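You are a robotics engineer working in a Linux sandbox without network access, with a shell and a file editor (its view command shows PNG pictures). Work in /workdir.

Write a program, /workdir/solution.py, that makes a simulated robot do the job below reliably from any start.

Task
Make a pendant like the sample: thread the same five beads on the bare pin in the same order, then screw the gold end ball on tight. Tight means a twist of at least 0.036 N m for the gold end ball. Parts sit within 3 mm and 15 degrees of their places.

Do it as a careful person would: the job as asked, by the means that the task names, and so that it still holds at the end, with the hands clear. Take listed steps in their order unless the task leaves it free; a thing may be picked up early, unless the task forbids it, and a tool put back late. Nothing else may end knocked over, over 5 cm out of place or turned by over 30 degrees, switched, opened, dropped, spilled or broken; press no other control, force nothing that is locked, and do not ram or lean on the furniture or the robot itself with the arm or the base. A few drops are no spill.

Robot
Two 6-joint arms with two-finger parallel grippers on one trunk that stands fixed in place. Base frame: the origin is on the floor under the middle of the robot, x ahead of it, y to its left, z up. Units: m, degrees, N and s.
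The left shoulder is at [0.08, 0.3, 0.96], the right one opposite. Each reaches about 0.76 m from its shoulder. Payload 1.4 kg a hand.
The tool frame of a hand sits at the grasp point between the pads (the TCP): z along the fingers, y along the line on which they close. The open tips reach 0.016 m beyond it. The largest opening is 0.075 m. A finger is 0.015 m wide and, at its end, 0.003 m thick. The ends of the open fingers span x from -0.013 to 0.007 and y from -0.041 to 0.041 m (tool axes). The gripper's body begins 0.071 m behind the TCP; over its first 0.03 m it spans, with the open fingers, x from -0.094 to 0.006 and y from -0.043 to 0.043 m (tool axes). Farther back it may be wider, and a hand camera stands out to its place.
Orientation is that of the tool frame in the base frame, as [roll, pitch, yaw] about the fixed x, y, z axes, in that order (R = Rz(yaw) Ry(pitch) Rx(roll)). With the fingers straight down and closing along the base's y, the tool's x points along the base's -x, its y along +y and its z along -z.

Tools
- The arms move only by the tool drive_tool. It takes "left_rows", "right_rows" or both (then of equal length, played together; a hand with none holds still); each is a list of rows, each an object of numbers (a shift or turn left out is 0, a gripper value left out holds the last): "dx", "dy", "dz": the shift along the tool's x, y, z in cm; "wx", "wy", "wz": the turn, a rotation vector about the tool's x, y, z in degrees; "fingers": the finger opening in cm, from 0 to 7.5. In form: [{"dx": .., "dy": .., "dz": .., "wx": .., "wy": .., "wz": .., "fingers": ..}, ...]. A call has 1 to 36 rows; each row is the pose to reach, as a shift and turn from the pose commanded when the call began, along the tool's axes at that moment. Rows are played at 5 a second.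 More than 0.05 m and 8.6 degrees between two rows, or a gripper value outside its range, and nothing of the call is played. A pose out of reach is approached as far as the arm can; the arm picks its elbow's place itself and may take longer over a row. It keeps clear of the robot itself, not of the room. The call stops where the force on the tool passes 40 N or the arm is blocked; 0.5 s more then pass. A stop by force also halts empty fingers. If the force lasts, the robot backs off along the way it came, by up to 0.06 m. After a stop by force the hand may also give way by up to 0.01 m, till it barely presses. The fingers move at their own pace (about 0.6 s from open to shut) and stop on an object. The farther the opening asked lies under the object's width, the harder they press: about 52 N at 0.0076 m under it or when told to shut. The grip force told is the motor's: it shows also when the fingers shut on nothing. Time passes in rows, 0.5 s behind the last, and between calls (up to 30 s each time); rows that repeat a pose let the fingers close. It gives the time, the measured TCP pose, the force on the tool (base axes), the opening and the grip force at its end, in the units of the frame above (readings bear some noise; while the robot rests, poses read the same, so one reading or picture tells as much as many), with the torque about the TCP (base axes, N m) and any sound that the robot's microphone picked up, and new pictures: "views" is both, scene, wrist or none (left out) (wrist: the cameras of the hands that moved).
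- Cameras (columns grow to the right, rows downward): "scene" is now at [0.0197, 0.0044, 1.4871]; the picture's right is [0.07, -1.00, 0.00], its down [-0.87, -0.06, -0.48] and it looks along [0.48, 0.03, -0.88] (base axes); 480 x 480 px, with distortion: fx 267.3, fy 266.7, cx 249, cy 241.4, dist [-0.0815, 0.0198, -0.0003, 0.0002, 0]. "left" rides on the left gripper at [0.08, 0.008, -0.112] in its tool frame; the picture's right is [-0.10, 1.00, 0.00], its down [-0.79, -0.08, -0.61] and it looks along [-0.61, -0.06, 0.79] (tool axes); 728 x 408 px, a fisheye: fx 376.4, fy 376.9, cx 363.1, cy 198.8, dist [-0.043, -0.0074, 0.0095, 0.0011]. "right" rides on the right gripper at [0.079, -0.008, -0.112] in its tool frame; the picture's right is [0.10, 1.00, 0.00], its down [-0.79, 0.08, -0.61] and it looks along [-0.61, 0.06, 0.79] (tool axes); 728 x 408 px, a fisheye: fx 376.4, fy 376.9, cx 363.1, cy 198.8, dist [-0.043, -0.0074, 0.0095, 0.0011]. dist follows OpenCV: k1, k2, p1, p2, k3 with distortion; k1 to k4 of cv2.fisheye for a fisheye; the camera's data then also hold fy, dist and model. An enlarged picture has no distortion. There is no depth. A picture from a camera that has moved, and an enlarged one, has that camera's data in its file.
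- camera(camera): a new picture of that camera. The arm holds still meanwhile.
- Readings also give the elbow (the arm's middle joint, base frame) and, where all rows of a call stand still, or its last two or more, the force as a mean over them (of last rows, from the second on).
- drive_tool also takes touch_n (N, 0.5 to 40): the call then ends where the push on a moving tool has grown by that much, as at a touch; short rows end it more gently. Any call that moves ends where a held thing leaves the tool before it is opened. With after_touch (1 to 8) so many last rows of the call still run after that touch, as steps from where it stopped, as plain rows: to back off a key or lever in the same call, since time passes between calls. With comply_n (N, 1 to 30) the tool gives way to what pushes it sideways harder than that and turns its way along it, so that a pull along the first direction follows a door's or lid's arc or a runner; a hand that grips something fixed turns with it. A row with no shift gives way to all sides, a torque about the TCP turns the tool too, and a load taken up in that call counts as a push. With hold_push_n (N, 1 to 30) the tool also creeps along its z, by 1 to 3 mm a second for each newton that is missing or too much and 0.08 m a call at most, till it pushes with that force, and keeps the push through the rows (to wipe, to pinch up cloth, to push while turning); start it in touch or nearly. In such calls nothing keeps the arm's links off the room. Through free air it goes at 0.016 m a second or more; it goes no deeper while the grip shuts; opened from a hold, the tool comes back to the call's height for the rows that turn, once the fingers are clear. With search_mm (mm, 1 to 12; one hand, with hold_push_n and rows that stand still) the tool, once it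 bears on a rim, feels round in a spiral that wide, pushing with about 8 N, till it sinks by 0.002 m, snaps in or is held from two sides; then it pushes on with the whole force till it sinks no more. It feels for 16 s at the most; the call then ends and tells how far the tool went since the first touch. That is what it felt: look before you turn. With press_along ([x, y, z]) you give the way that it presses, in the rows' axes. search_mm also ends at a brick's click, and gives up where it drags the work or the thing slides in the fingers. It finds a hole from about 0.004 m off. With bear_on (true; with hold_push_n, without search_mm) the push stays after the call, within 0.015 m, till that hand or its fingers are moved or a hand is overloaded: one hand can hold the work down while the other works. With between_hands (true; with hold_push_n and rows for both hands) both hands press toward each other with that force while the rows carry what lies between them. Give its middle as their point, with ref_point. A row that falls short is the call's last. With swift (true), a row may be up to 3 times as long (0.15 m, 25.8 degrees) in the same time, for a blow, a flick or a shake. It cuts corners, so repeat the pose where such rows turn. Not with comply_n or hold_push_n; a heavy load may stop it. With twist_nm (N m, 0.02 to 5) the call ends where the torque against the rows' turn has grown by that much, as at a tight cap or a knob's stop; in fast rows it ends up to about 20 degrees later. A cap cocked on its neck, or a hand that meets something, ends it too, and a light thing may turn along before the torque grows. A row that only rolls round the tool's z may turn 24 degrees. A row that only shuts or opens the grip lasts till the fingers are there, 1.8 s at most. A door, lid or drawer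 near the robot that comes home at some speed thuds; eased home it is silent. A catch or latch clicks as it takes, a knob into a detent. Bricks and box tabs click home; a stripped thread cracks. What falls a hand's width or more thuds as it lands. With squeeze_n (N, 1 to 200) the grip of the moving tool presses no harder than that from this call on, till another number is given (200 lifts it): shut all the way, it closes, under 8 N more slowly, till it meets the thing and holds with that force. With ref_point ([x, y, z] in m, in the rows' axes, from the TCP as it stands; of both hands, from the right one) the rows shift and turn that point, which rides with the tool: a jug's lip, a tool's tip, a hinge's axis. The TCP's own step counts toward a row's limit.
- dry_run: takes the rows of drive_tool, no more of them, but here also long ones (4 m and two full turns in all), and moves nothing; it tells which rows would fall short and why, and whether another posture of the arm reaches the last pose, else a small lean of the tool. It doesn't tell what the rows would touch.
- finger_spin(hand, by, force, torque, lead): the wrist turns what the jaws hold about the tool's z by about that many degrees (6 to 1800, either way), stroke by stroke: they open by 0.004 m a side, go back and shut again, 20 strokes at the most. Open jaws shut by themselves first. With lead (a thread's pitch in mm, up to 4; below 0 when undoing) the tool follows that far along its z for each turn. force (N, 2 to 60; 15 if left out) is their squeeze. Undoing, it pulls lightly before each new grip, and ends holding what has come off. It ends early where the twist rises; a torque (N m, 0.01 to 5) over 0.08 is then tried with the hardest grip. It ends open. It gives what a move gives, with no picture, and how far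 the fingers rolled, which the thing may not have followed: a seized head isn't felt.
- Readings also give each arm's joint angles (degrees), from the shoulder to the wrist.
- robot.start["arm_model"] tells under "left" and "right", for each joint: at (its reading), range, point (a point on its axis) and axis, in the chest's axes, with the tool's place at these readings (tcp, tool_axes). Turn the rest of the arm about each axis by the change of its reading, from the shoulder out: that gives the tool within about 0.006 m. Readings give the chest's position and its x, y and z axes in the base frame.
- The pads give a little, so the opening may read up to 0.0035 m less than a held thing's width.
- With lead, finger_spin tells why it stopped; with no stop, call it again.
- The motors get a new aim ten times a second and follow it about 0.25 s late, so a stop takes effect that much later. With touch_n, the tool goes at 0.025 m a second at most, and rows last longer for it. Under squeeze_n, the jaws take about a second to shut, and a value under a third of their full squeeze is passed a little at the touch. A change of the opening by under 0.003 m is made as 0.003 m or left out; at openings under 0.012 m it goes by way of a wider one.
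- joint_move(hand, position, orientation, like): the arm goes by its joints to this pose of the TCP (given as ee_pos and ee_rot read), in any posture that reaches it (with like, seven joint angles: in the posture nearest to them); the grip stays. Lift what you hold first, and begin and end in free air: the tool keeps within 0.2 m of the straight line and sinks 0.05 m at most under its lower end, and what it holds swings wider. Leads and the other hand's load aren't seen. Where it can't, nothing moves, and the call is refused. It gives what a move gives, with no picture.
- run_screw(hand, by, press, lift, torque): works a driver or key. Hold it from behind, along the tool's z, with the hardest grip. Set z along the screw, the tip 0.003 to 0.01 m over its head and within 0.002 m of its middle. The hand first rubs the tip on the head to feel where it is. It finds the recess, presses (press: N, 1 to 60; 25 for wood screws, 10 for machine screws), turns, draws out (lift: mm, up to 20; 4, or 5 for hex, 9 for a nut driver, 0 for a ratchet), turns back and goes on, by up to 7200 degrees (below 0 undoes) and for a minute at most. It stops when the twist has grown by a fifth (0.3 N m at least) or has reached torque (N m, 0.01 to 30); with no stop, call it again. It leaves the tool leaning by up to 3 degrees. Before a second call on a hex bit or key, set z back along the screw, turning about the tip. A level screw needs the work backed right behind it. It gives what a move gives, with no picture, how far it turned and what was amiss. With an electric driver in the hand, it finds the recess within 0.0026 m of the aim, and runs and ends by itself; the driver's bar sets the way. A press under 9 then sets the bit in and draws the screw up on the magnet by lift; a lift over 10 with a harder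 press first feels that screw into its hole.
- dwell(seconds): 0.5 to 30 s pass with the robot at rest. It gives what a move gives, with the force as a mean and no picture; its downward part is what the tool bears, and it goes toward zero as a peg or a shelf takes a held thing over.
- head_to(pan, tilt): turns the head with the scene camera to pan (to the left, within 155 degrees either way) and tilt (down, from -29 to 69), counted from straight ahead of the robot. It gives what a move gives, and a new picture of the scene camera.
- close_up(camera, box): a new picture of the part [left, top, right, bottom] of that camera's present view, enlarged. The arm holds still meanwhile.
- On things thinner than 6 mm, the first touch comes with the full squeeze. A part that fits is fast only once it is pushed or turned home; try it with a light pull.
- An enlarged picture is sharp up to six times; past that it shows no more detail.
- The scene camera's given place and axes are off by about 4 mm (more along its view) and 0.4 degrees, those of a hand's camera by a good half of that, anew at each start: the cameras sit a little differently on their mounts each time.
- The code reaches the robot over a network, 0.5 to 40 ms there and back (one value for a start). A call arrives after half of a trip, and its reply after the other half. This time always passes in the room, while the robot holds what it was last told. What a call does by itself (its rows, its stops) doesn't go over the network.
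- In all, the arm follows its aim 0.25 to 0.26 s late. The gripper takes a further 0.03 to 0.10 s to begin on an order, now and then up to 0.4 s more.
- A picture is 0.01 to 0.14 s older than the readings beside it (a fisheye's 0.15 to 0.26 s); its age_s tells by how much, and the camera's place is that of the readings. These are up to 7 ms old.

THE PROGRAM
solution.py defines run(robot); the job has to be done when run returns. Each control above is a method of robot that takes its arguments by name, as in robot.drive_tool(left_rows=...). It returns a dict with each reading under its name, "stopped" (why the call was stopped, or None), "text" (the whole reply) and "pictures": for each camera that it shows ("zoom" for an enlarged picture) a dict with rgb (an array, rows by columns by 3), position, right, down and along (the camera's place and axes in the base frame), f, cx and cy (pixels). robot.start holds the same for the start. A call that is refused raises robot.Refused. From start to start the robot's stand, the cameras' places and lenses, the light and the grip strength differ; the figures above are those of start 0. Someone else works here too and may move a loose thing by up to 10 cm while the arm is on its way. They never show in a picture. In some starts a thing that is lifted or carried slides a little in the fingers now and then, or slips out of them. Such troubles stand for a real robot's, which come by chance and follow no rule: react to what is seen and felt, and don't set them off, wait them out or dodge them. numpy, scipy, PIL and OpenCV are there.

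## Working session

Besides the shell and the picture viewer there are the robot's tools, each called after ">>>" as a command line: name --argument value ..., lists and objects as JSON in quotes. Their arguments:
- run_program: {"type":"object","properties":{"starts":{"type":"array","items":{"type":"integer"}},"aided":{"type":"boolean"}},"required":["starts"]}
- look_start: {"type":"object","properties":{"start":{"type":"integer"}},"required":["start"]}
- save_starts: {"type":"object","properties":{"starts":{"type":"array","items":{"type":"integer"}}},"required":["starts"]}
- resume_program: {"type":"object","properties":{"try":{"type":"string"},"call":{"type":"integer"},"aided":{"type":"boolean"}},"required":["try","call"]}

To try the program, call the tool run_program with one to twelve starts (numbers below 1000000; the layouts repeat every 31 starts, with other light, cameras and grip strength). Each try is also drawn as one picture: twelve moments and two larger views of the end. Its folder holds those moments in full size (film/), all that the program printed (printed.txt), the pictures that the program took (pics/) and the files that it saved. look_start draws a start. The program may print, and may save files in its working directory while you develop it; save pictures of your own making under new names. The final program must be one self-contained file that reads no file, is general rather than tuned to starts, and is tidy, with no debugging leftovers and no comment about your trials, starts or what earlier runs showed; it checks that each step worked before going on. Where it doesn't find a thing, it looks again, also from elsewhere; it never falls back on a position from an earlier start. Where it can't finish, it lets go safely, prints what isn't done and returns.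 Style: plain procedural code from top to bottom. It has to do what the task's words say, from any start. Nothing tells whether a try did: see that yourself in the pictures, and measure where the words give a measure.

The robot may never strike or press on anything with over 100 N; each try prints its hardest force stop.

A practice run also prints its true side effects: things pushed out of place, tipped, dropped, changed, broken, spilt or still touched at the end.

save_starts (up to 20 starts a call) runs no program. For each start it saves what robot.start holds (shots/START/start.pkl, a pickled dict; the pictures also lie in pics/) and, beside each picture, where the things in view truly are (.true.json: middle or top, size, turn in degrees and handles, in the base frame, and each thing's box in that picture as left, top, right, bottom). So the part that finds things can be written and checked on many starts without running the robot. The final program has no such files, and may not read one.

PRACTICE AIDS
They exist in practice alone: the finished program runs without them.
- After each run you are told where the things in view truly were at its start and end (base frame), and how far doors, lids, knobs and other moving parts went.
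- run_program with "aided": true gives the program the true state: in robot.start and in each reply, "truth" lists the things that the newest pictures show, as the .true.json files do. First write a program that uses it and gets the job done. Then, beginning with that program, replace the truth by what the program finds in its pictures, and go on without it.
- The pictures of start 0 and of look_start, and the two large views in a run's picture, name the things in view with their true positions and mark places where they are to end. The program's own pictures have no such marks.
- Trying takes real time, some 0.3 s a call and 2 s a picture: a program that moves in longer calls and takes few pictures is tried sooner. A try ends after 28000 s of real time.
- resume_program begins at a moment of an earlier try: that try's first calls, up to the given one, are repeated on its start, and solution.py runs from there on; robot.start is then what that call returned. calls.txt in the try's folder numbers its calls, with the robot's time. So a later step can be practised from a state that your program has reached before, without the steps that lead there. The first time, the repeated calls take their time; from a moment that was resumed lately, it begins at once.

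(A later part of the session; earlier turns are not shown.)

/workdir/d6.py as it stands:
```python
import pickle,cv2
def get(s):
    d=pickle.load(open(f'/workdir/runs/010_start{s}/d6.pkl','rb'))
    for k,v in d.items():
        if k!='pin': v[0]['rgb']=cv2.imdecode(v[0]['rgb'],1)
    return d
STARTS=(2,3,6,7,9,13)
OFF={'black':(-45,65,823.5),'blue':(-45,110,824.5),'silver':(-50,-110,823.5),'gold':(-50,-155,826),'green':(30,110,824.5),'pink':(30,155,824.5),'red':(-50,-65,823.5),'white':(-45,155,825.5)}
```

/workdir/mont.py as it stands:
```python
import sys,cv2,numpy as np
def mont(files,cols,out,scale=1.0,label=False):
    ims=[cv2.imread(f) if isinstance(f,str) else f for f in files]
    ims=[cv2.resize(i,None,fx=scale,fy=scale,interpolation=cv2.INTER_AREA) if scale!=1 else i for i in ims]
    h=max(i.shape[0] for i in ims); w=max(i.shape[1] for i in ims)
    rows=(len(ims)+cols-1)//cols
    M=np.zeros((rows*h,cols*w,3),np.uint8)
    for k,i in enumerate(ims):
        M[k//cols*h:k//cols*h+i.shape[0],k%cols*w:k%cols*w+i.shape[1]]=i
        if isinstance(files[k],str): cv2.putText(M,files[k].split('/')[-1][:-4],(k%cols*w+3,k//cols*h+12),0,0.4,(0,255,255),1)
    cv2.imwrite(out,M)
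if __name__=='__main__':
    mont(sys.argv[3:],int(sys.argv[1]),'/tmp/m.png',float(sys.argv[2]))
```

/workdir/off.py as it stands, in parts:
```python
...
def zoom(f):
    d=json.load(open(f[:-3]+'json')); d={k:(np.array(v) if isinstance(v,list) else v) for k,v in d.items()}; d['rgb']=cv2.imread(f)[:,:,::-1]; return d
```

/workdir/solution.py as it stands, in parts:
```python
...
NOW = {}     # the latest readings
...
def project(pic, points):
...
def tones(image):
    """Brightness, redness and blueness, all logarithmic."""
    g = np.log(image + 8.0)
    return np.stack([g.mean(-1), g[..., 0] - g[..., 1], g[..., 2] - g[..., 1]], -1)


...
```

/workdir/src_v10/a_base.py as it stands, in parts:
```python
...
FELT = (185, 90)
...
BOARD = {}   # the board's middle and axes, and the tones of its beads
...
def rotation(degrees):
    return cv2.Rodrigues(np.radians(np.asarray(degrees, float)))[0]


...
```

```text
truly, at the end (base frame, m): green glass bead middle [0.377, -0.05, 0.841], turned -108.0 degrees; fluted silver bead middle [0.377, -0.05, 0.851], turned -108.0 degrees; white pearl bead middle [0.377, -0.05, 0.862], turned -109.0 degrees; pink glass bead middle [0.377, -0.05, 0.874], turned -142.0 degrees; black glass bead middle [0.378, -0.05, 0.884], turned 173.0 degrees; gold end ball middle [0.378, -0.05, 0.895], turned -5.0 degrees; sample pendant middle [0.425, -0.186, 0.861], turned -91.0 degrees; terminal enter key middle [0.551, -0.224, 0.827], slid to -0.0 (shut 0.0, open 0.002); red glass bead middle [0.327, -0.114, 0.823], turned -91.0 degrees; terminal zero key middle [0.551, -0.2, 0.827], slid to -0.0 (shut 0.0, open 0.002); terminal nine key middle [0.572, -0.224, 0.827], slid to -0.0 (shut 0.0, open 0.002); terminal eight key middle [0.572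, -0.2, 0.827], slid to -0.0 (shut 0.0, open 0.002); terminal clear key middle [0.551, -0.176, 0.827], slid to -0.0 (shut 0.0, open 0.002); terminal six key middle [0.593, -0.224, 0.827], slid to -0.0 (shut 0.0, open 0.002); packing drawer middle [0.453, 0.2, 0.699], slid to 0.0 (shut 0.0, open 0.28); blue glass bead middle [0.336, 0.061, 0.824], turned -91.0 degrees
truly, parts that move: terminal enter key slides from 0 (shut) to 2 (open) mm: -0 at the start, -0 to -0 on the way, -0 at the end; terminal zero key slides from 0 (shut) to 2 (open) mm: -0 at the start, -0 to -0 on the way, -0 at the end; terminal nine key slides from 0 (shut) to 2 (open) mm: -0 at the start, -0 to -0 on the way, -0 at the end; terminal clear key slides from 0 (shut) to 2 (open) mm: -0 at the start, -0 to -0 on the way, -0 at the end; terminal eight key slides from 0 (shut) to 2 (open) mm: -0 at the start, -0 to -0 on the way, -0 at the end; packing drawer slides from 0 (shut) to 280 (open) mm: 0 at the start, 0 to 0 on the way, 0 at the end; terminal six key slides from 0 (shut) to 2 (open) mm: -0 at the start, -0 to -0 on the way, -0 at the end; terminal seven key slides from 0 (shut) to 2 (open) mm: -0 at the start, -0 to -0 on the way, -0 at the end
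The gold ball holds against a twist of 0.12 N m.
Done: green, silver, white, pink, black and the gold ball, screwed tight.

start 651058: the program ran to its end; ended at 1065 s after 675 calls; force stops 0; side effects: none; picture: runs/073_start651058/film.png
truly, at the start (base frame, m): green glass bead middle [0.555, 0.11, 0.824], turned -90.0 degrees; fluted silver bead middle [0.475, -0.11, 0.823], turned -90.0 degrees; white pearl bead middle [0.48, 0.155, 0.825], turned -90.0 degrees; pink glass bead middle [0.555, 0.155, 0.824], turned -90.0 degrees; black glass bead middle [0.48, 0.065, 0.823], turned -90.0 degrees; gold end ball middle [0.475, -0.155, 0.826], turned -90.0 degrees; blue glass bead middle [0.48, 0.11, 0.824], turned -90.0 degrees; sample pendant middle [0.575, -0.135, 0.861], turned -90.0 degrees; red glass bead middle [0.475, -0.065, 0.823], turned -90.0 degrees; packing drawer middle [0.603, 0.25, 0.699], slid to 0.0 (shut 0.0, open 0.28); bare pendant pin middle [0.525, 0.0, 0.857], turned -90.0 degrees; bead board middle [0.525, 0.0, 0.816], turned -90.0 degrees; terminal enter key middle [0.701, -0.174, 0.827], slid to -0.0 (shut 0.0, open 0.002); terminal zero key middle [0.701, -0.15, 0.827], slid to -0.0 (shut 0.0, open 0.002); terminal nine key middle [0.722, -0.174, 0.827], slid to -0.0 (shut 0.0, open 0.002); terminal clear key middle [0.701, -0.126, 0.827], slid to -0.0 (shut 0.0, open 0.002)
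truly, at the end (base frame, m): green glass bead middle [0.526, 0.0, 0.841], turned -121.0 degrees; fluted silver bead middle [0.526, 0.0, 0.851], turned -121.0 degrees; white pearl bead middle [0.526, 0.0, 0.862], turned -157.0 degrees; pink glass bead middle [0.526, 0.0, 0.874], turned 167.0 degrees; black glass bead middle [0.526, 0.0, 0.884], turned -83.0 degrees; gold end ball middle [0.526, 0.0, 0.895], turned -5.0 degrees; blue glass bead middle [0.482, 0.111, 0.824], turned -90.0 degrees; sample pendant middle [0.575, -0.135, 0.861], turned -90.0 degrees; red glass bead middle [0.476, -0.064, 0.823], turned -90.0 degrees; packing drawer middle [0.603, 0.25, 0.699], slid to 0.0 (shut 0.0, open 0.28)
truly, parts that move: packing drawer slides from 0 (shut) to 280 (open) mm: 0 at the start, 0 to 0 on the way, 0 at the end; terminal enter key slides from 0 (shut) to 2 (open) mm: -0 at the start, -0 to -0 on the way, -0 at the end; terminal zero key slides from 0 (shut) to 2 (open) mm: -0 at the start, -0 to -0 on the way, -0 at the end; terminal nine key slides from 0 (shut) to 2 (open) mm: -0 at the start, -0 to -0 on the way, -0 at the end; terminal clear key slides from 0 (shut) to 2 (open) mm: -0 at the start, -0 to -0 on the way, -0 at the end; terminal eight key slides from 0 (shut) to 2 (open) mm: -0 at the start, -0 to -0 on the way, -0 at the end; terminal seven key slides from 0 (shut) to 2 (open) mm: -0 at the start, -0 to -0 on the way, -0 at the end; pink ring box lid turns from 0 (shut) to 100 (open) degrees: -0 at the start, -0 to -0 on the way, -0 at the end
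The gold ball holds against a twist of 0.15 N m.
Done: green, silver, white, pink, black and the gold ball, screwed tight.

start 713122: the program ran to its end; ended at 1053 s after 665 calls; force stops 0; side effects: none; picture: runs/073_start713122/film.png
truly, at the start (base frame, m): green glass bead middle [0.505, 0.11, 0.824], turned -90.0 degrees; fluted silver bead middle [0.425, -0.11, 0.823], turned -90.0 degrees; white pearl bead middle [0.43, 0.155, 0.825], turned -90.0 degrees; pink glass bead middle [0.505, 0.155, 0.824], turned -90.0 degrees; black glass bead middle [0.43, 0.065, 0.823], turned -90.0 degrees; gold end ball middle [0.425, -0.155, 0.826], turned -90.0 degrees; blue glass bead middle [0.43, 0.11, 0.824], turned -90.0 degrees; sample pendant middle [0.525, -0.135, 0.861], turned -90.0 degrees; red glass bead middle [0.425, -0.065, 0.823], turned -90.0 degrees; packing drawer middle [0.553, 0.25, 0.699], slid to 0.0 (shut 0.0, open 0.28); terminal enter key middle [0.651, -0.174, 0.827], slid to -0.0 (shut 0.0, open 0.002); terminal zero key middle [0.651, -0.15, 0.827], slid to -0.0 (shut 0.0, open 0.002); terminal nine key middle [0.672, -0.174, 0.827], slid to -0.0 (shut 0.0, open 0.002); bare pendant pin middle [0.475, 0.0, 0.857], turned -90.0 degrees; terminal clear key middle [0.651, -0.126, 0.827], slid to -0.0 (shut 0.0, open 0.002); bead board middle [0.475, 0.0, 0.816], turned -90.0 degrees
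truly, at the end (base frame, m): green glass bead middle [0.476, 0.0, 0.841], turned -105.0 degrees; fluted silver bead middle [0.476, 0.0, 0.851], turned -105.0 degrees; white pearl bead middle [0.476, 0.0, 0.862], turned -131.0 degrees; pink glass bead middle [0.476, 0.0, 0.874], turned -159.0 degrees; black glass bead middle [0.476, 0.0, 0.884], turned 59.0 degrees; gold end ball middle [0.476, 0.0, 0.895], turned -2.0 degrees; sample pendant middle [0.525, -0.135, 0.861], turned -90.0 degrees; blue glass bead middle [0.432, 0.111, 0.824], turned -90.0 degrees; red glass bead middle [0.426, -0.064, 0.823], turned -90.0 degrees; packing drawer middle [0.553, 0.25, 0.699], slid to 0.0 (shut 0.0, open 0.28); terminal enter key middle [0.651, -0.174, 0.827], slid to -0.0 (shut 0.0, open 0.002); terminal zero key middle [0.651, -0.15, 0.827], slid to -0.0 (shut 0.0, open 0.002); terminal nine key middle [0.672, -0.174, 0.827], slid to -0.0 (shut 0.0, open 0.002); terminal clear key middle [0.651, -0.126, 0.827], slid to -0.0 (shut 0.0, open 0.002); terminal eight key middle [0.672, -0.15, 0.827], slid to -0.0 (shut 0.0, open 0.002); bare pendant pin middle [0.476, 0.0, 0.857], turned -92.0 degrees
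truly, parts that move: packing drawer slides from 0 (shut) to 280 (open) mm: 0 at the start, 0 to 0 on the way, 0 at the end; terminal enter key slides from 0 (shut) to 2 (open) mm: -0 at the start, -0 to -0 on the way, -0 at the end; terminal zero key slides from 0 (shut) to 2 (open) mm: -0 at the start, -0 to -0 on the way, -0 at the end; terminal nine key slides from 0 (shut) to 2 (open) mm: -0 at the start, -0 to -0 on the way, -0 at the end; terminal clear key slides from 0 (shut) to 2 (open) mm: -0 at the start, -0 to -0 on the way, -0 at the end; terminal eight key slides from 0 (shut) to 2 (open) mm: -0 at the start, -0 to -0 on the way, -0 at the end; terminal six key slides from 0 (shut) to 2 (open) mm: -0 at the start, -0 to -0 on the way, -0 at the end; terminal seven key slides from 0 (shut) to 2 (open) mm: -0 at the start, -0 to -0 on the way, -0 at the end
The gold ball holds against a twist of 0.08 N m.
Done: green, silver, white, pink, black and the gold ball, screwed tight.

start 775406: the program ran to its end; ended at 978 s after 644 calls; force stops 0; side effects: none; picture: runs/073_start775406/film.png
truly, at the start (base frame, m): green glass bead middle [0.455, -0.04, 0.824], turned -90.0 degrees; fluted silver bead middle [0.375, -0.26, 0.823], turned -90.0 degrees; white pearl bead middle [0.38, 0.005, 0.825], turned -90.0 degrees; pink glass bead middle [0.455, 0.005, 0.824], turned -90.0 degrees; black glass bead middle [0.38, -0.085, 0.823], turned -90.0 degrees; gold end ball middle [0.375, -0.305, 0.826], turned -90.0 degrees; sample pendant middle [0.475, -0.285, 0.861], turned -90.0 degrees; red glass bead middle [0.375, -0.215, 0.823], turned -90.0 degrees; bare pendant pin middle [0.425, -0.15, 0.857], turned -90.0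 degrees; bead board middle [0.425, -0.15, 0.816], turned -90.0 degrees; terminal zero key middle [0.601, -0.3, 0.827], slid to -0.0 (shut 0.0, open 0.002); terminal enter key middle [0.601, -0.324, 0.827], slid to -0.0 (shut 0.0, open 0.002); terminal clear key middle [0.601, -0.276, 0.827], slid to -0.0 (shut 0.0, open 0.002); terminal eight key middle [0.622, -0.3, 0.827], slid to -0.0 (shut 0.0, open 0.002); terminal nine key middle [0.622, -0.324, 0.827], slid to -0.0 (shut 0.0, open 0.002); terminal seven key middle [0.622, -0.276, 0.827], slid to -0.0 (shut 0.0, open 0.002)
truly, at the end (base frame, m): green glass bead middle [0.425, -0.15, 0.841], turned -156.0 degrees; fluted silver bead middle [0.425, -0.15, 0.851], turned -157.0 degrees; white pearl bead middle [0.426, -0.15, 0.862], turned 132.0 degrees; pink glass bead middle [0.426, -0.15, 0.874], turned 95.0 degrees; black glass bead middle [0.426, -0.149, 0.884], turned 97.0 degrees; gold end ball middle [0.426, -0.15, 0.895], turned -73.0 degrees; sample pendant middle [0.476, -0.285, 0.861], turned -90.0 degrees; red glass bead middle [0.376, -0.215, 0.823], turned -90.0 degrees; bare pendant pin middle [0.426, -0.15, 0.857], turned -92.0 degrees; bead board middle [0.426, -0.15, 0.816], turned -90.0 degrees; terminal enter key middle [0.601, -0.324, 0.827], slid to -0.0 (shut 0.0, open 0.002); terminal zero key middle [0.601, -0.3, 0.827], slid to -0.0 (shut 0.0, open 0.002); terminal clear key middle [0.601, -0.276, 0.827], slid to -0.0 (shut 0.0, open 0.002); terminal nine key middle [0.622, -0.324, 0.827], slid to -0.0 (shut 0.0, open 0.002); terminal eight key middle [0.622, -0.3, 0.827], slid to -0.0 (shut 0.0, open 0.002); terminal seven key middle [0.622, -0.276, 0.827], slid to -0.0 (shut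 0.0, open 0.002)
truly, parts that move: terminal zero key slides from 0 (shut) to 2 (open) mm: -0 at the start, -0 to -0 on the way, -0 at the end; terminal enter key slides from 0 (shut) to 2 (open) mm: -0 at the start, -0 to -0 on the way, -0 at the end; terminal clear key slides from 0 (shut) to 2 (open) mm: -0 at the start, -0 to -0 on the way, -0 at the end; terminal eight key slides from 0 (shut) to 2 (open) mm: -0 at the start, -0 to -0 on the way, -0 at the end; terminal nine key slides from 0 (shut) to 2 (open) mm: -0 at the start, -0 to -0 on the way, -0 at the end; terminal seven key slides from 0 (shut) to 2 (open) mm: -0 at the start, -0 to -0 on the way, -0 at the end; packing drawer slides from 0 (shut) to 280 (open) mm: 0 at the start, 0 to 0 on the way, 0 at the end; pink ring box lid turns from 0 (shut) to 100 (open) degrees: -0 at the start, -0 to -0 on the way, -0 at the end
The gold ball holds against a twist of 0.10 N m.
Done: green, silver, white, pink, black and the gold ball, screwed tight.

start 837348: the program ran to its end; ended at 26 s after 12 calls; force stops 0; side effects: none; picture: runs/073_start837348/film.png
truly, at the start (base frame, m): green glass bead middle [0.555, 0.11, 0.824], turned -90.0 degrees; fluted silver bead middle [0.475, -0.11, 0.823], turned -90.0 degrees; white pearl bead middle [0.48, 0.155, 0.825], turned -90.0 degrees; pink glass bead middle [0.555, 0.155, 0.824], turned -90.0 degrees; black glass bead middle [0.48, 0.065, 0.823], turned -90.0 degrees; gold end ball middle [0.475, -0.155, 0.826], turned -90.0 degrees; blue glass bead middle [0.48, 0.11, 0.824], turned -90.0 degrees; sample pendant middle [0.575, -0.135, 0.861], turned -90.0 degrees; red glass bead middle [0.475, -0.065, 0.823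], turned -90.0 degrees; packing drawer middle [0.603, 0.25, 0.699], slid to 0.0 (shut 0.0, open 0.28); bare pendant pin middle [0.525, 0.0, 0.857], turned -90.0 degrees; bead board middle [0.525, 0.0, 0.816], turned -90.0 degrees; terminal enter key middle [0.701, -0.174, 0.827], slid to -0.0 (shut 0.0, open 0.002); terminal zero key middle [0.701, -0.15, 0.827], slid to -0.0 (shut 0.0, open 0.002); terminal clear key middle [0.701, -0.126, 0.827], slid to -0.0 (shut 0.0, open 0.002); card terminal middle [0.775, -0.15, 0.813], turned -90.0 degrees
truly, at the end (base frame, m): green glass bead middle [0.555, 0.11, 0.824], turned -90.0 degrees; fluted silver bead middle [0.475, -0.11, 0.823], turned -90.0 degrees; white pearl bead middle [0.48, 0.155, 0.825], turned -90.0 degrees; pink glass bead middle [0.555, 0.155, 0.824], turned -90.0 degrees; black glass bead middle [0.48, 0.065, 0.823], turned -90.0 degrees; gold end ball middle [0.475, -0.155, 0.826], turned -90.0 degrees; blue glass bead middle [0.48, 0.11, 0.824], turned -90.0 degrees; sample pendant middle [0.575, -0.135, 0.861], turned -90.0 degrees; red glass bead middle [0.475, -0.065, 0.823], turned -90.0 degrees; packing drawer middle [0.603, 0.25, 0.699], slid to 0.0 (shut 0.0, open 0.28)
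truly, parts that move: packing drawer slides from 0 (shut) to 280 (open) mm: 0 at the start, 0 to 0 on the way, 0 at the end; terminal enter key slides from 0 (shut) to 2 (open) mm: -0 at the start, -0 to -0 on the way, -0 at the end; terminal zero key slides from 0 (shut) to 2 (open) mm: -0 at the start, -0 to -0 on the way, -0 at the end; terminal clear key slides from 0 (shut) to 2 (open) mm: -0 at the start, -0 to -0 on the way, -0 at the end
Not done: the board with its two holders was not found.
Still to be put in place: the five beads, gold end ball.

start 899300: the program ran to its end; ended at 976 s after 609 calls; force stops 0; side effects: none; picture: runs/073_start899300/film.png
truly, at the start (base frame, m): green glass bead middle [0.405, 0.06, 0.824], turned -90.0 degrees; fluted silver bead middle [0.325, -0.16, 0.823], turned -90.0 degrees; white pearl bead middle [0.33, 0.105, 0.825], turned -90.0 degrees; pink glass bead middle [0.405, 0.105, 0.824], turned -90.0 degrees; black glass bead middle [0.33, 0.015, 0.823], turned -90.0 degrees; gold end ball middle [0.325, -0.205, 0.826], turned -90.0 degrees; sample pendant middle [0.425, -0.185, 0.861], turned -90.0 degrees; terminal enter key middle [0.551, -0.224, 0.827], slid to -0.0 (shut 0.0, open 0.002); terminal zero key middle [0.551, -0.2, 0.827], slid to -0.0 (shut 0.0, open 0.002); terminal nine key middle [0.572, -0.224, 0.827], slid to -0.0 (shut 0.0, open 0.002); terminal clear key middle [0.551, -0.176, 0.827], slid to -0.0 (shut 0.0, open 0.002); red glass bead middle [0.325, -0.115, 0.823], turned -90.0 degrees; terminal eight key middle [0.572, -0.2, 0.827], slid to -0.0 (shut 0.0, open 0.002); terminal six key middle [0.593, -0.224, 0.827], slid to -0.0 (shut 0.0, open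 0.002); terminal seven key middle [0.572, -0.176, 0.827], slid to -0.0 (shut 0.0, open 0.002); packing drawer middle [0.453, 0.2, 0.699], slid to 0.0 (shut 0.0, open 0.28)
truly, at the end (base frame, m): green glass bead middle [0.376, -0.049, 0.841], turned -109.0 degrees; fluted silver bead middle [0.376, -0.05, 0.851], turned -115.0 degrees; white pearl bead middle [0.376, -0.049, 0.862], turned -131.0 degrees; pink glass bead middle [0.376, -0.049, 0.874], turned -167.0 degrees; black glass bead middle [0.377, -0.049, 0.884], turned -34.0 degrees; gold end ball middle [0.376, -0.049, 0.895], turned -1.0 degrees; sample pendant middle [0.426, -0.185, 0.861], turned -90.0 degrees; terminal enter key middle [0.551, -0.224, 0.827], slid to -0.0 (shut 0.0, open 0.002); red glass bead middle [0.326, -0.114, 0.823], turned -90.0 degrees; terminal zero key middle [0.551, -0.2, 0.827], slid to -0.0 (shut 0.0, open 0.002); terminal nine key middle [0.572, -0.224, 0.827], slid to -0.0 (shut 0.0, open 0.002); terminal eight key middle [0.572, -0.2, 0.827], slid to -0.0 (shut 0.0, open 0.002); terminal clear key middle [0.551, -0.176, 0.827], slid to -0.0 (shut 0.0, open 0.002); terminal six key middle [0.593, -0.224, 0.827], slid to -0.0 (shut 0.0, open 0.002); terminal seven key middle [0.572, -0.176, 0.827], slid to -0.0 (shut 0.0, open 0.002); terminal five key middle [0.593, -0.2, 0.827], slid to -0.0 (shut 0.0, open 0.002)
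truly, parts that move: terminal enter key slides from 0 (shut) to 2 (open) mm: -0 at the start, -0 to -0 on the way, -0 at the end; terminal zero key slides from 0 (shut) to 2 (open) mm: -0 at the start, -0 to -0 on the way, -0 at the end; terminal nine key slides from 0 (shut) to 2 (open) mm: -0 at the start, -0 to -0 on the way, -0 at the end; terminal clear key slides from 0 (shut) to 2 (open) mm: -0 at the start, -0 to -0 on the way, -0 at the end; terminal eight key slides from 0 (shut) to 2 (open) mm: -0 at the start, -0 to -0 on the way, -0 at the end; terminal six key slides from 0 (shut) to 2 (open) mm: -0 at the start, -0 to -0 on the way, -0 at the end; terminal seven key slides from 0 (shut) to 2 (open) mm: -0 at the start, -0 to -0 on the way, -0 at the end; packing drawer slides from 0 (shut) to 280 (open) mm: 0 at the start, 0 to 0 on the way, 0 at the end
The gold ball holds against a twist of 0.13 N m.
Done: green, silver, white, pink, black and the gold ball, screwed tight.
```

```bash
cd /workdir && cat runs/073_start837348/calls.txt | cut -c1-200; ls runs/073_start837348/pics; cat src/e*.py | head -5; ls src
```

```text
1 1.6 s drive_tool
2 1.6 s close_up
3 8.7 s drive_tool
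4 10.2 s drive_tool
5 10.3 s close_up
6 17.3 s drive_tool
7 18.5 s head_to
8 20.0 s head_to
9 21.8 s head_to
10 23.4 s head_to
11 24.9 s drive_tool
12 26.1 s drive_tool
000_left.json
000_left.png
000_right.json
000_right.png
000_scene.json
000_scene.png
002_zoom.json
002_zoom.png
006_zoom.json
006_zoom.png
009_scene.json
009_scene.png
010_scene.json
010_scene.png
011_scene.json
011_scene.png
012_scene.json
012_scene.png


# ---------------------------------------------------------------- the survey

def find_board(pic):
a_base.py
b_arm.py
c_vis.py
d_cal.py
e_survey.py
f_pick.py
g_thread.py
h_screw.py
i_main.py
x0.py
x1.py
x10.py
x11.py
x12.py
x13.py
x14.py
x15.py
x16.py
x17.py
x18.py
x19.py
x2.py
x20.py
x21.py
x22.py
x23.py
x24.py
x25.py
x26.py
x27.py
x28.py
x29.py
x3.py
x30.py
x31.py
x31a.py
x31b.py
x31c.py
x4.py
x5.py
x6.py
x6b.py
x7.py
x7b.py
x8.py
x9.py
```

>>> save_starts --starts '[837348]'

```text
shots/837348: start.pkl, pics/000_scene.true.json, pics/000_right.true.json, pics/000_left.true.json
```

```bash
cd /workdir && python3 -c "
import cv2,numpy as np
ims=[cv2.imread(f'runs/073_start837348/pics/{k:03d}_scene.png') for k in (9,10,11,12)]
cv2.imwrite('/tmp/v.png',np.vstack([np.hstack(ims[:2]),np.hstack(ims[2:])]))
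"; cat runs/073_start837348/pics/009_scene.json; sed -n 1,40p src/e_survey.py; ls *.py | tr '\n' ' '; ls shots | wc -l
```

```text
{"position": [0.0258, -0.0001, 1.4934], "right": [-0.0013, -1.0, 0.0], "down": [-0.8286, 0.0011, -0.5598], "along": [0.5598, -0.0007, -0.8286], "f": 244.0, "cx": 249.0, "cy": 241.4, "fy": 243.5, "dist": [-0.0815, 0.0198, -0.0003, 0.0002, 0], "model": "radial", "age_s": 0.025}

# ---------------------------------------------------------------- the survey

def find_board(pic):
    """The purple board is the bluest wide patch before the robot; its size tells how high it lies."""
    step = 1 * MM
    x, y = np.mgrid[0.15:0.85:step, -0.6:0.6:step]
    guess = NOW['chest position'][2] - 0.15
    uv = project(pic, np.dstack([x, y, np.full_like(x, guess)])).astype(np.float32)
    blueness = tones(pic['rgb'])[..., 2].astype(np.float32)
    blueness = cv2.remap(blueness, uv[..., 0], uv[..., 1], cv2.INTER_LINEAR, borderValue=-1)
    smooth = cv2.blur(blueness, (81, 81))
    i, j = np.unravel_index(smooth.argmax(), smooth.shape)
    patch = ndimage.binary_fill_holes(cv2.blur(blueness, (3, 3)) > smooth[i, j] - 0.13)
    labels = ndimage.label(cv2.morphologyEx(patch.astype(np.uint8), cv2.MORPH_OPEN, np.ones((31, 31))))[0]
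    corners = cv2.boxPoints(cv2.minAreaRect(np.argwhere(labels == labels[i, j]).astype(np.float32)))
    corners = np.c_[corners * step + [x[0, 0], y[0, 0]], np.full(4, guess)]
    short, long = sorted(np.diff(corners[:3], axis=0), key=np.linalg.norm)
    scales = np.array(FELT) * 2 * MM / [np.linalg.norm(long), np.linalg.norm(short)]
    log('board', scales)  #D
    if abs(scales[0] / scales[1] - 1) > 0.08 or abs(scales[0] - 1) > 0.3:
        return False
    BOARD['middle'] = pic['position'] + (corners.mean(0) - pic['position']) * scales[0]
    BOARD['axes'] = rotation([0, 0, np.degrees(np.arctan2(long[1], long[0])) % 180])
    return True


def board_halves():
    """The middles of the board's two halves, each of which gets an enlarged picture."""
    return [BOARD['middle'] + BOARD['axes'] @ [side * FELT[0] * MM / 2, 0, 0.02] for side in (-1, 1)]


def taken_by(tip):
    """The lines (foot, top, radius in mm) that a holder and its pin take up."""
    top = tip - HOLDER_TO_TIP * UP
    return [(top - HOLDER_HEIGHT * UP, top, 28), (top, tip, 12)]


def scan(tiles, spot, height, taken):
an26.py an28.py an29.py cal1.py cal2.py cal3.py col1.py d6.py e1.py e2.py e3.py e4.py e5.py e6.py ed.py final.py final_v10.py final_v8.py final_v9.py kin.py kin2.py lib0.py marg.py mont.py off.py picmap.py plot.py sizes.py solution.py summ.py t27.py t_absent.py t_clear.py t_clear2.py t_corner.py t_corner2.py t_corner3.py t_edge.py t_edge2.py t_end.py t_fin.py t_grip.py t_lead.py t_lead2.py t_lead3.py t_mouth.py t_onpin.py t_park.py t_pend.py t_reach.py t_roll.py t_room.py t_side.py t_stack.py t_stack2.py t_strokes.py t_survey.py t_swing.py t_tips.py t_tips2.py t_tips3.py t_tone.py tab.py tips1.py vis0.py vis1.py 33
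```

View /tmp/v.png

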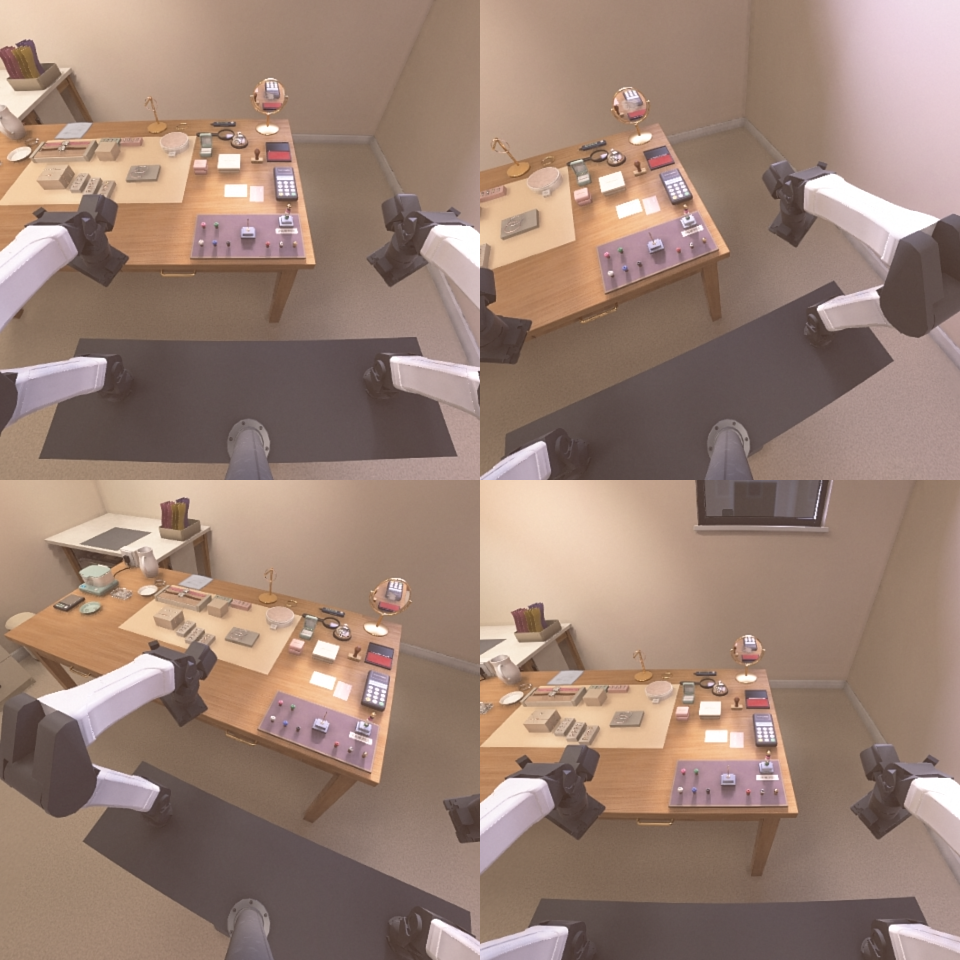

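```bash
cd /workdir && cat t_survey.py | head -60; cat ed.py; cat mk.sh; cat final.py; cat > t_board.py <<'E'
import sys,json,glob,cv2,numpy as np
import solution as S
from scipy import ndimage
def load(p):
    d=json.load(open(p[:-4]+'.json'))
    for k in ('position','right','down','along'): d[k]=np.array(d[k])
    d['rgb']=cv2.imread(p)[...,::-1].copy()
    return d
S.NOW['chest position']=[0,0,0.96]
if __name__=='__main__':
  outs=[]
  for k in (9,10,11,12):
    pic=load(f'runs/073_start837348/pics/{k:03d}_scene.png')
    MM=.001;step=MM
    x, y = np.mgrid[0.15:0.85:step, -0.6:0.6:step]
    uv = S.project(pic, np.dstack([x, y, np.full_like(x, .81)])).astype(np.float32)
    b = S.tones(pic['rgb'])[..., 2].astype(np.float32)
    b = cv2.remap(b, uv[..., 0], uv[..., 1], cv2.INTER_LINEAR, borderValue=-1)
    sm = cv2.blur(b, (81, 81))
    i, j = np.unravel_index(sm.argmax(), sm.shape)
    print(k,x[i,j],y[i,j],sm.max(),'board',sm[375,660])
    im=cv2.cvtColor(np.clip((b+.5)*350,0,255).astype(np.uint8),cv2.COLOR_GRAY2BGR); cv2.circle(im,(int(j),int(i)),15,(0,0,255),3)
    outs.append(cv2.resize(im[::-1,::-1],None,fx=.4,fy=.4))
  cv2.imwrite('/tmp/v.png',np.vstack([np.hstack(outs[:2]),np.hstack(outs[2:])]))
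E
python3 t_board.py
```

```text
exec(open('/workdir/off.py').read())
from d6 import *
import time
NOW['chest position']=[0,0,0.96]
for s in STARTS:
    d=get(s); pic=d['scene'][0]; PLACES.clear(); BOARD['tones']={}; t=time.time()
    ok=find_board(pic); print(s,(BOARD['middle']-d['pin'])/MM,turn_of(BOARD['axes']))
    BOARD['middle']=at_height(pic,BOARD['middle'],0.806)
    BOARD.pop('toward sample',0); map_things([d['tileR'][0],d['tileL'][0]],SHAPES)
    print('   ',(PLACES['pin']-d['pin'])/MM,{k:((v-PLACES['pin'])/MM-np.array({**OFF,'sample':(50,-135,0)}[k]))[:2].round(1).tolist() for k,v in PLACES.items() if k!='pin'},round(time.time()-t,1))
    enlarge=lambda *a: d['tileR'][0]; BOARD['view']=None; print('   ',read_stack(None,PLACES['sample']))
L=open('dbg.txt').read().split('\n')
for k in ['holder']+['y '+n for n in SHAPES]: print(k,[l.split()[-1] for l in L if k in l])
print([l[12:] for l in L if 'balls' in l])
print('\n'.join(l[12:] for l in L if 'stack' in l))
def sub(f,a,b):
    s=open('/workdir/src/'+f).read(); assert s.count(a)==1,(f,a,s.count(a)); open('/workdir/src/'+f,'w').write(s.replace(a,b))
#!/bin/bash
cd /workdir/src && cat [a-i]_*.py "$@" > ../solution.py && cd .. && python3 -m py_compile solution.py
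import glob,re,ast,sys,builtins
s=''.join(open(f).read() for f in sorted(glob.glob('/workdir/src/[a-i]_*.py')))
s=''.join(l for l in s.splitlines(True) if not l.rstrip().endswith('#D'))
s=re.sub(r", tag=(None|name|'\w+')","",s)
assert 'tag' not in re.findall(r'\w+',s) and 'log(' not in s.replace('np.log(','')
tree=ast.parse(s)
loads={n.id for n in ast.walk(tree) if isinstance(n,ast.Name) and isinstance(n.ctx,ast.Load)}
top=set()
for n in tree.body:
    if isinstance(n,(ast.FunctionDef,ast.ClassDef)): top.add(n.name)
    elif isinstance(n,ast.Assign): top|={m.id for t in n.targets for m in ast.walk(t) if isinstance(m,ast.Name)}
    elif isinstance(n,(ast.Import,ast.ImportFrom)): top|={a.asname or a.name for a in n.names}
print('unused top:',top-loads-{'run'})
for f in tree.body:
    if isinstance(f,ast.FunctionDef):
        st={n.id for n in ast.walk(f) if isinstance(n,ast.Name) and isinstance(n.ctx,ast.Store)}|{a.arg for a in ast.walk(f) if isinstance(a,ast.arg)}|{n.name for n in ast.walk(f) if isinstance(n,(ast.FunctionDef,ast.ExceptHandler)) and n is not f and n.name}
        ld={n.id for n in ast.walk(f) if isinstance(n,ast.Name) and isinstance(n.ctx,ast.Load)}
        if st-ld-{'_'}: print(f.name,'unused',st-ld-{'_'})
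        if ld-st-top-set(dir(builtins)): print(f.name,'UNDEFINED',ld-st-top-set(dir(builtins)))
        if st&top: print(f.name,'shadows',st&top)
print('long lines',[i+1 for i,l in enumerate(s.split('\n')) if len(l)>120], 'lines',s.count('\n'))
open(sys.argv[1] if len(sys.argv)>1 else '/workdir/solution.py','w').write(s)
9 0.8490000000000001 -0.14599999999999996 0.10559048 board 0.0760049
10 0.8340000000000001 -0.14399999999999996 0.0967171 board 0.07714969
11 0.8480000000000001 -0.14999999999999997 0.10328746 board 0.07471161
12 0.8490000000000001 -0.14599999999999996 0.1084033 board 0.07558965
```

View /tmp/v.png

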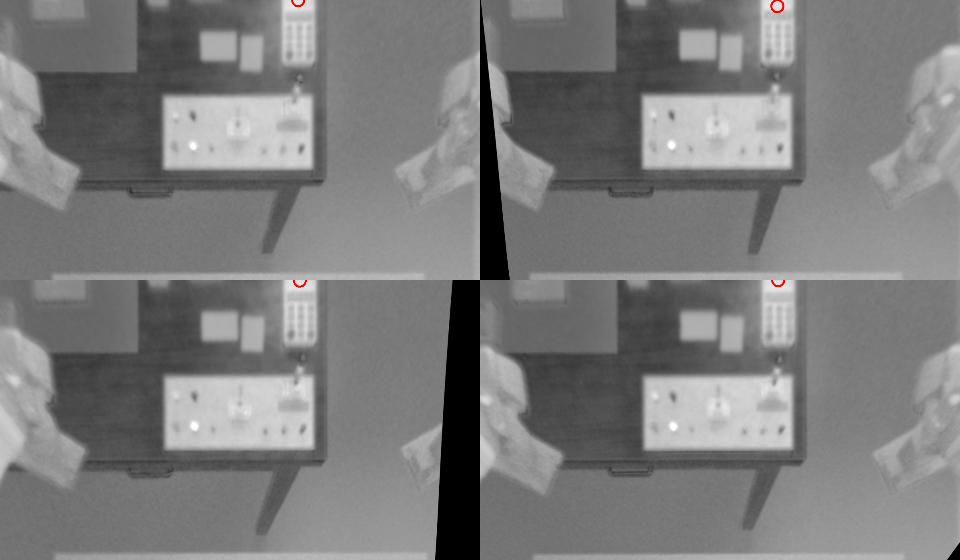

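```bash
cd /workdir && cp -r src src_v10b && cat off.py | head -30; ls shots | tr '\n' ' '; ls runs/*/pics/*_scene.png | wc -l; ls runs/073_start155093/pics | head -40 | tr '\n' ' '; nproc
```

```text
import os,sys,glob,json,shutil
sys.path.insert(0,'/workdir')
from vis0 import load,pixel_ray
from mont import mont
shutil.rmtree('/tmp/off',ignore_errors=True); os.makedirs('/tmp/off'); os.chdir('/tmp/off')
exec(''.join(open('/workdir/src/'+f).read() for f in sorted(os.listdir('/workdir/src')) if f[1]=='_' and f[0]<'x'))
def show(cols,scale,pat='*'): mont([cv2.imread(f) for f in sorted(glob.glob(f'/tmp/off/d*{pat}.jpg'))],cols,'/tmp/m.png',scale)
def zoom(f):
    d=json.load(open(f[:-3]+'json')); d={k:(np.array(v) if isinstance(v,list) else v) for k,v in d.items()}; d['rgb']=cv2.imread(f)[:,:,::-1]; return d
0 1 10 11 12 13 14 15 16 17 18 19 2 20 21 22 23 24 25 26 27 28 29 3 30 341009 4 5 6 7 8 837348 9 694
000_left.json 000_left.png 000_right.json 000_right.png 000_scene.json 000_scene.png 002_zoom.json 002_zoom.png 006_zoom.json 006_zoom.png 009_scene.json 009_scene.png 010_zoom.json 010_zoom.png 011_zoom.json 011_zoom.png 012_zoom.json 012_zoom.png 013_zoom.json 013_zoom.png 017_right.json 017_right.png 020_zoom.json 020_zoom.png 026_left.json 026_left.png 029_zoom.json 029_zoom.png 032_zoom.json 032_zoom.png 036_zoom.json 036_zoom.png 039_zoom.json 039_zoom.png 041_zoom.json 041_zoom.png 044_zoom.json 044_zoom.png 046_zoom.json 046_zoom.png 2
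```

>>> save_starts --starts '[600001,600002,600003,600004,600005,600006,600007,600008,600009,600010,600011,600012,600013,600014,600015,600016,600017,600018,600019,600020]'

```text
shots/600001: start.pkl, pics/000_scene.true.json, pics/000_right.true.json, pics/000_left.true.json
shots/600002: start.pkl, pics/000_scene.true.json, pics/000_right.true.json, pics/000_left.true.json
shots/600003: start.pkl, pics/000_scene.true.json, pics/000_right.true.json, pics/000_left.true.json
shots/600004: start.pkl, pics/000_scene.true.json, pics/000_right.true.json, pics/000_left.true.json
shots/600005: start.pkl, pics/000_scene.true.json, pics/000_right.true.json, pics/000_left.true.json
shots/600006: start.pkl, pics/000_scene.true.json, pics/000_right.true.json, pics/000_left.true.json
shots/600007: start.pkl, pics/000_scene.true.json, pics/000_right.true.json, pics/000_left.true.json
shots/600008: start.pkl, pics/000_scene.true.json, pics/000_right.true.json, pics/000_left.true.json
shots/600009: start.pkl, pics/000_scene.true.json, pics/000_right.true.json, pics/000_left.true.json
shots/600010: start.pkl, pics/000_scene.true.json, pics/000_right.true.json, pics/000_left.true.json
shots/600011: start.pkl, pics/000_scene.true.json, pics/000_right.true.json, pics/000_left.true.json
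shots/600012: start.pkl, pics/000_scene.true.json, pics/000_right.true.json, pics/000_left.true.json
shots/600013: start.pkl, pics/000_scene.true.json, pics/000_right.true.json, pics/000_left.true.json
shots/600014: start.pkl, pics/000_scene.true.json, pics/000_right.true.json, pics/000_left.true.json
shots/600015: start.pkl, pics/000_scene.true.json, pics/000_right.true.json, pics/000_left.true.json
shots/600016: start.pkl, pics/000_scene.true.json, pics/000_right.true.json, pics/000_left.true.json
shots/600017: start.pkl, pics/000_scene.true.json, pics/000_right.true.json, pics/000_left.true.json
shots/600018: start.pkl, pics/000_scene.true.json, pics/000_right.true.json, pics/000_left.true.json
shots/600019: start.pkl, pics/000_scene.true.json, pics/000_right.true.json, pics/000_left.true.json
shots/600020: start.pkl, pics/000_scene.true.json, pics/000_right.true.json, pics/000_left.true.json
```

```bash
cd /workdir && python3 - <<'E'
s=open('src/e_survey.py').read()
a=s.index('def find_board'); b=s.index('def board_halves')
new='''def blue_patches(pic, height):
    """The corners of the wide bluish patches before the robot, bluest first, as if they lay at a height."""
    x, y = np.mgrid[0.15:0.85:MM, -0.6:0.6:MM]
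    uv = project(pic, np.dstack([x, y, np.full_like(x, height)])).astype(np.float32)
    blueness = tones(pic['rgb'])[..., 2].astype(np.float32)
    blueness = cv2.remap(blueness, uv[..., 0], uv[..., 1], cv2.INTER_LINEAR, borderValue=-1)
    smooth = cv2.blur(blueness, (81, 81))
    for _ in range(16):
        i, j = np.unravel_index(smooth.argmax(), smooth.shape)
        patch = ndimage.binary_fill_holes(cv2.blur(blueness, (3, 3)) > smooth[i, j] - 0.13)
        labels = ndimage.label(cv2.morphologyEx(patch.astype(np.uint8), cv2.MORPH_OPEN, np.ones((31, 31))))[0]
        patch = np.argwhere(labels == labels[i, j]).astype(np.float32)
        box = cv2.minAreaRect(patch)
        log('patch', x[i, j], y[i, j], smooth[i, j], box[1], len(patch) / max(1, np.prod(box[1])))  #D
        if len(patch) > 0.8 * np.prod(box[1]):
            yield np.c_[cv2.boxPoints(box) * MM + [x[0, 0], y[0, 0]], np.full(4, height)]
        smooth[np.hypot(x - x[i, j], y - y[i, j]) < 0.12] = -1


def find_board(pic):
    """The purple board is the bluish patch that has its shape; its size tells how high it lies."""
    for corners in blue_patches(pic, NOW['chest position'][2] - 0.15):
        short, long = sorted(np.diff(corners[:3], axis=0), key=np.linalg.norm)
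        scales = np.array(FELT) * 2 * MM / [np.linalg.norm(long), np.linalg.norm(short)]
        log('board', scales)  #D
        if abs(scales[0] / scales[1] - 1) < 0.08 and abs(scales[0] - 1) < 0.3:
            BOARD['middle'] = pic['position'] + (corners.mean(0) - pic['position']) * scales[0]
            BOARD['axes'] = rotation([0, 0, np.degrees(np.arctan2(long[1], long[0])) % 180])
            return True
    return False


'''
open('src/e_survey.py','w').write(s[:a]+new+s[b:])
E
cat > t_board.py <<'E'
exec(open('/workdir/off.py').read())
import time
NOW['chest position']=[0,0,0.96]
LOG=[]
def log(*a): LOG.append(a)
seen=set(); rows=[]
for r in sorted(glob.glob('/workdir/runs/0[3-9]*_start*'),reverse=True):
    s=r.split('start')[1]
    if s in seen: continue
    fs=sorted(glob.glob(r+'/pics/*_scene.png'))[1:]
    if not fs: continue
    seen.add(s)
    for f in fs:
        z=f[:-13]+'%03d_zoom.png'%(int(f[-13:-10])+1)
        for g in [f]+([z] if os.path.exists(z) else []):
            LOG.clear(); t=time.time(); ok=find_board(zoom(g))
            p=[l for l in LOG if l[0]=='patch']; b=[l for l in LOG if l[0]=='board']
            rows.append((s,g[-13:],ok,len(p),p[-1][3],p[-1][5],*(b[-1][1] if b else (0,0)),time.time()-t))
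            if not ok or len(p)>1: print(rows[-1], BOARD.get('middle'))
a=np.array([r[4:] for r in rows if r[2]],float)
print(len(rows),len(seen)); print('blue fill s0 s1 t',a.min(0).round(3),a.max(0).round(3),'ratio',(a[:,2]/a[:,3]).min(),(a[:,2]/a[:,3]).max())
E
python3 t_board.py
```

```text
('837348', '009_scene.png', True, 2, np.float32(0.094960265), np.float64(0.9850994685559658), np.float64(1.0054347806545028), np.float64(0.9890109281179358), 0.264049768447876) [0.52 0.   0.81]
('837348', '010_scene.png', True, 2, np.float32(0.0941926), np.float64(0.9874585233322827), np.float64(1.0054348620792142), np.float64(0.9890109281179358), 0.23507022857666016) [0.52 0.01 0.81]
('837348', '011_scene.png', True, 2, np.float32(0.09444749), np.float64(0.9877492193129954), np.float64(1.0054346992298044), np.float64(0.9944751695604008), 0.26043033599853516) [ 0.52 -0.    0.81]
('837348', '012_scene.png', True, 2, np.float32(0.09697586), np.float64(0.9874000326222346), np.float64(1.0081745133267963), np.float64(0.9944750058163783), 0.22186017036437988) [0.52 0.   0.8 ]
('403385', '/595_zoom.png', True, 2, np.float32(0.10011164), np.float64(0.9870380753582497), np.float64(0.9935616972831584), np.float64(0.9866637086608768), 0.23427772521972656) [ 0.48 -0.09  0.81]
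('403385', '596_scene.png', True, 2, np.float32(0.09366938), np.float64(0.9905835852127413), np.float64(0.9893046999452323), np.float64(0.9782608676638405), 0.2515909671783447) [ 0.48 -0.1   0.82]
481 91
blue fill s0 s1 t [0.02 0.9  0.98 0.97 0.11] [0.21 1.01 1.02 1.02 0.28] ratio 0.983091780201862 1.0226404321095681
```

>>> save_starts --starts '[610001,610002,610003,610004,610005,610006,610007,610008,610009,610010,610011,610012,610013,610014,610015,610016,610017,610018,610019,610020]'

```text
shots/610001: start.pkl, pics/000_scene.true.json, pics/000_right.true.json, pics/000_left.true.json
shots/610002: start.pkl, pics/000_scene.true.json, pics/000_right.true.json, pics/000_left.true.json
shots/610003: start.pkl, pics/000_scene.true.json, pics/000_right.true.json, pics/000_left.true.json
shots/610004: start.pkl, pics/000_scene.true.json, pics/000_right.true.json, pics/000_left.true.json
shots/610005: start.pkl, pics/000_scene.true.json, pics/000_right.true.json, pics/000_left.true.json
shots/610006: start.pkl, pics/000_scene.true.json, pics/000_right.true.json, pics/000_left.true.json
shots/610007: start.pkl, pics/000_scene.true.json, pics/000_right.true.json, pics/000_left.true.json
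shots/610008: start.pkl, pics/000_scene.true.json, pics/000_right.true.json, pics/000_left.true.json
shots/610009: start.pkl, pics/000_scene.true.json, pics/000_right.true.json, pics/000_left.true.json
shots/610010: start.pkl, pics/000_scene.true.json, pics/000_right.true.json, pics/000_left.true.json
shots/610011: start.pkl, pics/000_scene.true.json, pics/000_right.true.json, pics/000_left.true.json
shots/610012: start.pkl, pics/000_scene.true.json, pics/000_right.true.json, pics/000_left.true.json
shots/610013: start.pkl, pics/000_scene.true.json, pics/000_right.true.json, pics/000_left.true.json
shots/610014: start.pkl, pics/000_scene.true.json, pics/000_right.true.json, pics/000_left.true.json
shots/610015: start.pkl, pics/000_scene.true.json, pics/000_right.true.json, pics/000_left.true.json
shots/610016: start.pkl, pics/000_scene.true.json, pics/000_right.true.json, pics/000_left.true.json
shots/610017: start.pkl, pics/000_scene.true.json, pics/000_right.true.json, pics/000_left.true.json
shots/610018: start.pkl, pics/000_scene.true.json, pics/000_right.true.json, pics/000_left.true.json
shots/610019: start.pkl, pics/000_scene.true.json, pics/000_right.true.json, pics/000_left.true.json
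shots/610020: start.pkl, pics/000_scene.true.json, pics/000_right.true.json, pics/000_left.true.json
```

>>> save_starts --starts '[630001,630002,630003,630004,630005,630006,630007,630008,630009,630010,630011,630012,630013,630014,630015,630016,630017,630018,630019,630020]'

```text
shots/630001: start.pkl, pics/000_scene.true.json, pics/000_right.true.json, pics/000_left.true.json
shots/630002: start.pkl, pics/000_scene.true.json, pics/000_right.true.json, pics/000_left.true.json
shots/630003: start.pkl, pics/000_scene.true.json, pics/000_right.true.json, pics/000_left.true.json
shots/630004: start.pkl, pics/000_scene.true.json, pics/000_right.true.json, pics/000_left.true.json
shots/630005: start.pkl, pics/000_scene.true.json, pics/000_right.true.json, pics/000_left.true.json
shots/630006: start.pkl, pics/000_scene.true.json, pics/000_right.true.json, pics/000_left.true.json
shots/630007: start.pkl, pics/000_scene.true.json, pics/000_right.true.json, pics/000_left.true.json
shots/630008: start.pkl, pics/000_scene.true.json, pics/000_right.true.json, pics/000_left.true.json
shots/630009: start.pkl, pics/000_scene.true.json, pics/000_right.true.json, pics/000_left.true.json
shots/630010: start.pkl, pics/000_scene.true.json, pics/000_right.true.json, pics/000_left.true.json
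shots/630011: start.pkl, pics/000_scene.true.json, pics/000_right.true.json, pics/000_left.true.json
shots/630012: start.pkl, pics/000_scene.true.json, pics/000_right.true.json, pics/000_left.true.json
shots/630013: start.pkl, pics/000_scene.true.json, pics/000_right.true.json, pics/000_left.true.json
shots/630014: start.pkl, pics/000_scene.true.json, pics/000_right.true.json, pics/000_left.true.json
shots/630015: start.pkl, pics/000_scene.true.json, pics/000_right.true.json, pics/000_left.true.json
shots/630016: start.pkl, pics/000_scene.true.json, pics/000_right.true.json, pics/000_left.true.json
shots/630017: start.pkl, pics/000_scene.true.json, pics/000_right.true.json, pics/000_left.true.json
shots/630018: start.pkl, pics/000_scene.true.json, pics/000_right.true.json, pics/000_left.true.json
shots/630019: start.pkl, pics/000_scene.true.json, pics/000_right.true.json, pics/000_left.true.json
shots/630020: start.pkl, pics/000_scene.true.json, pics/000_right.true.json, pics/000_left.true.json
```

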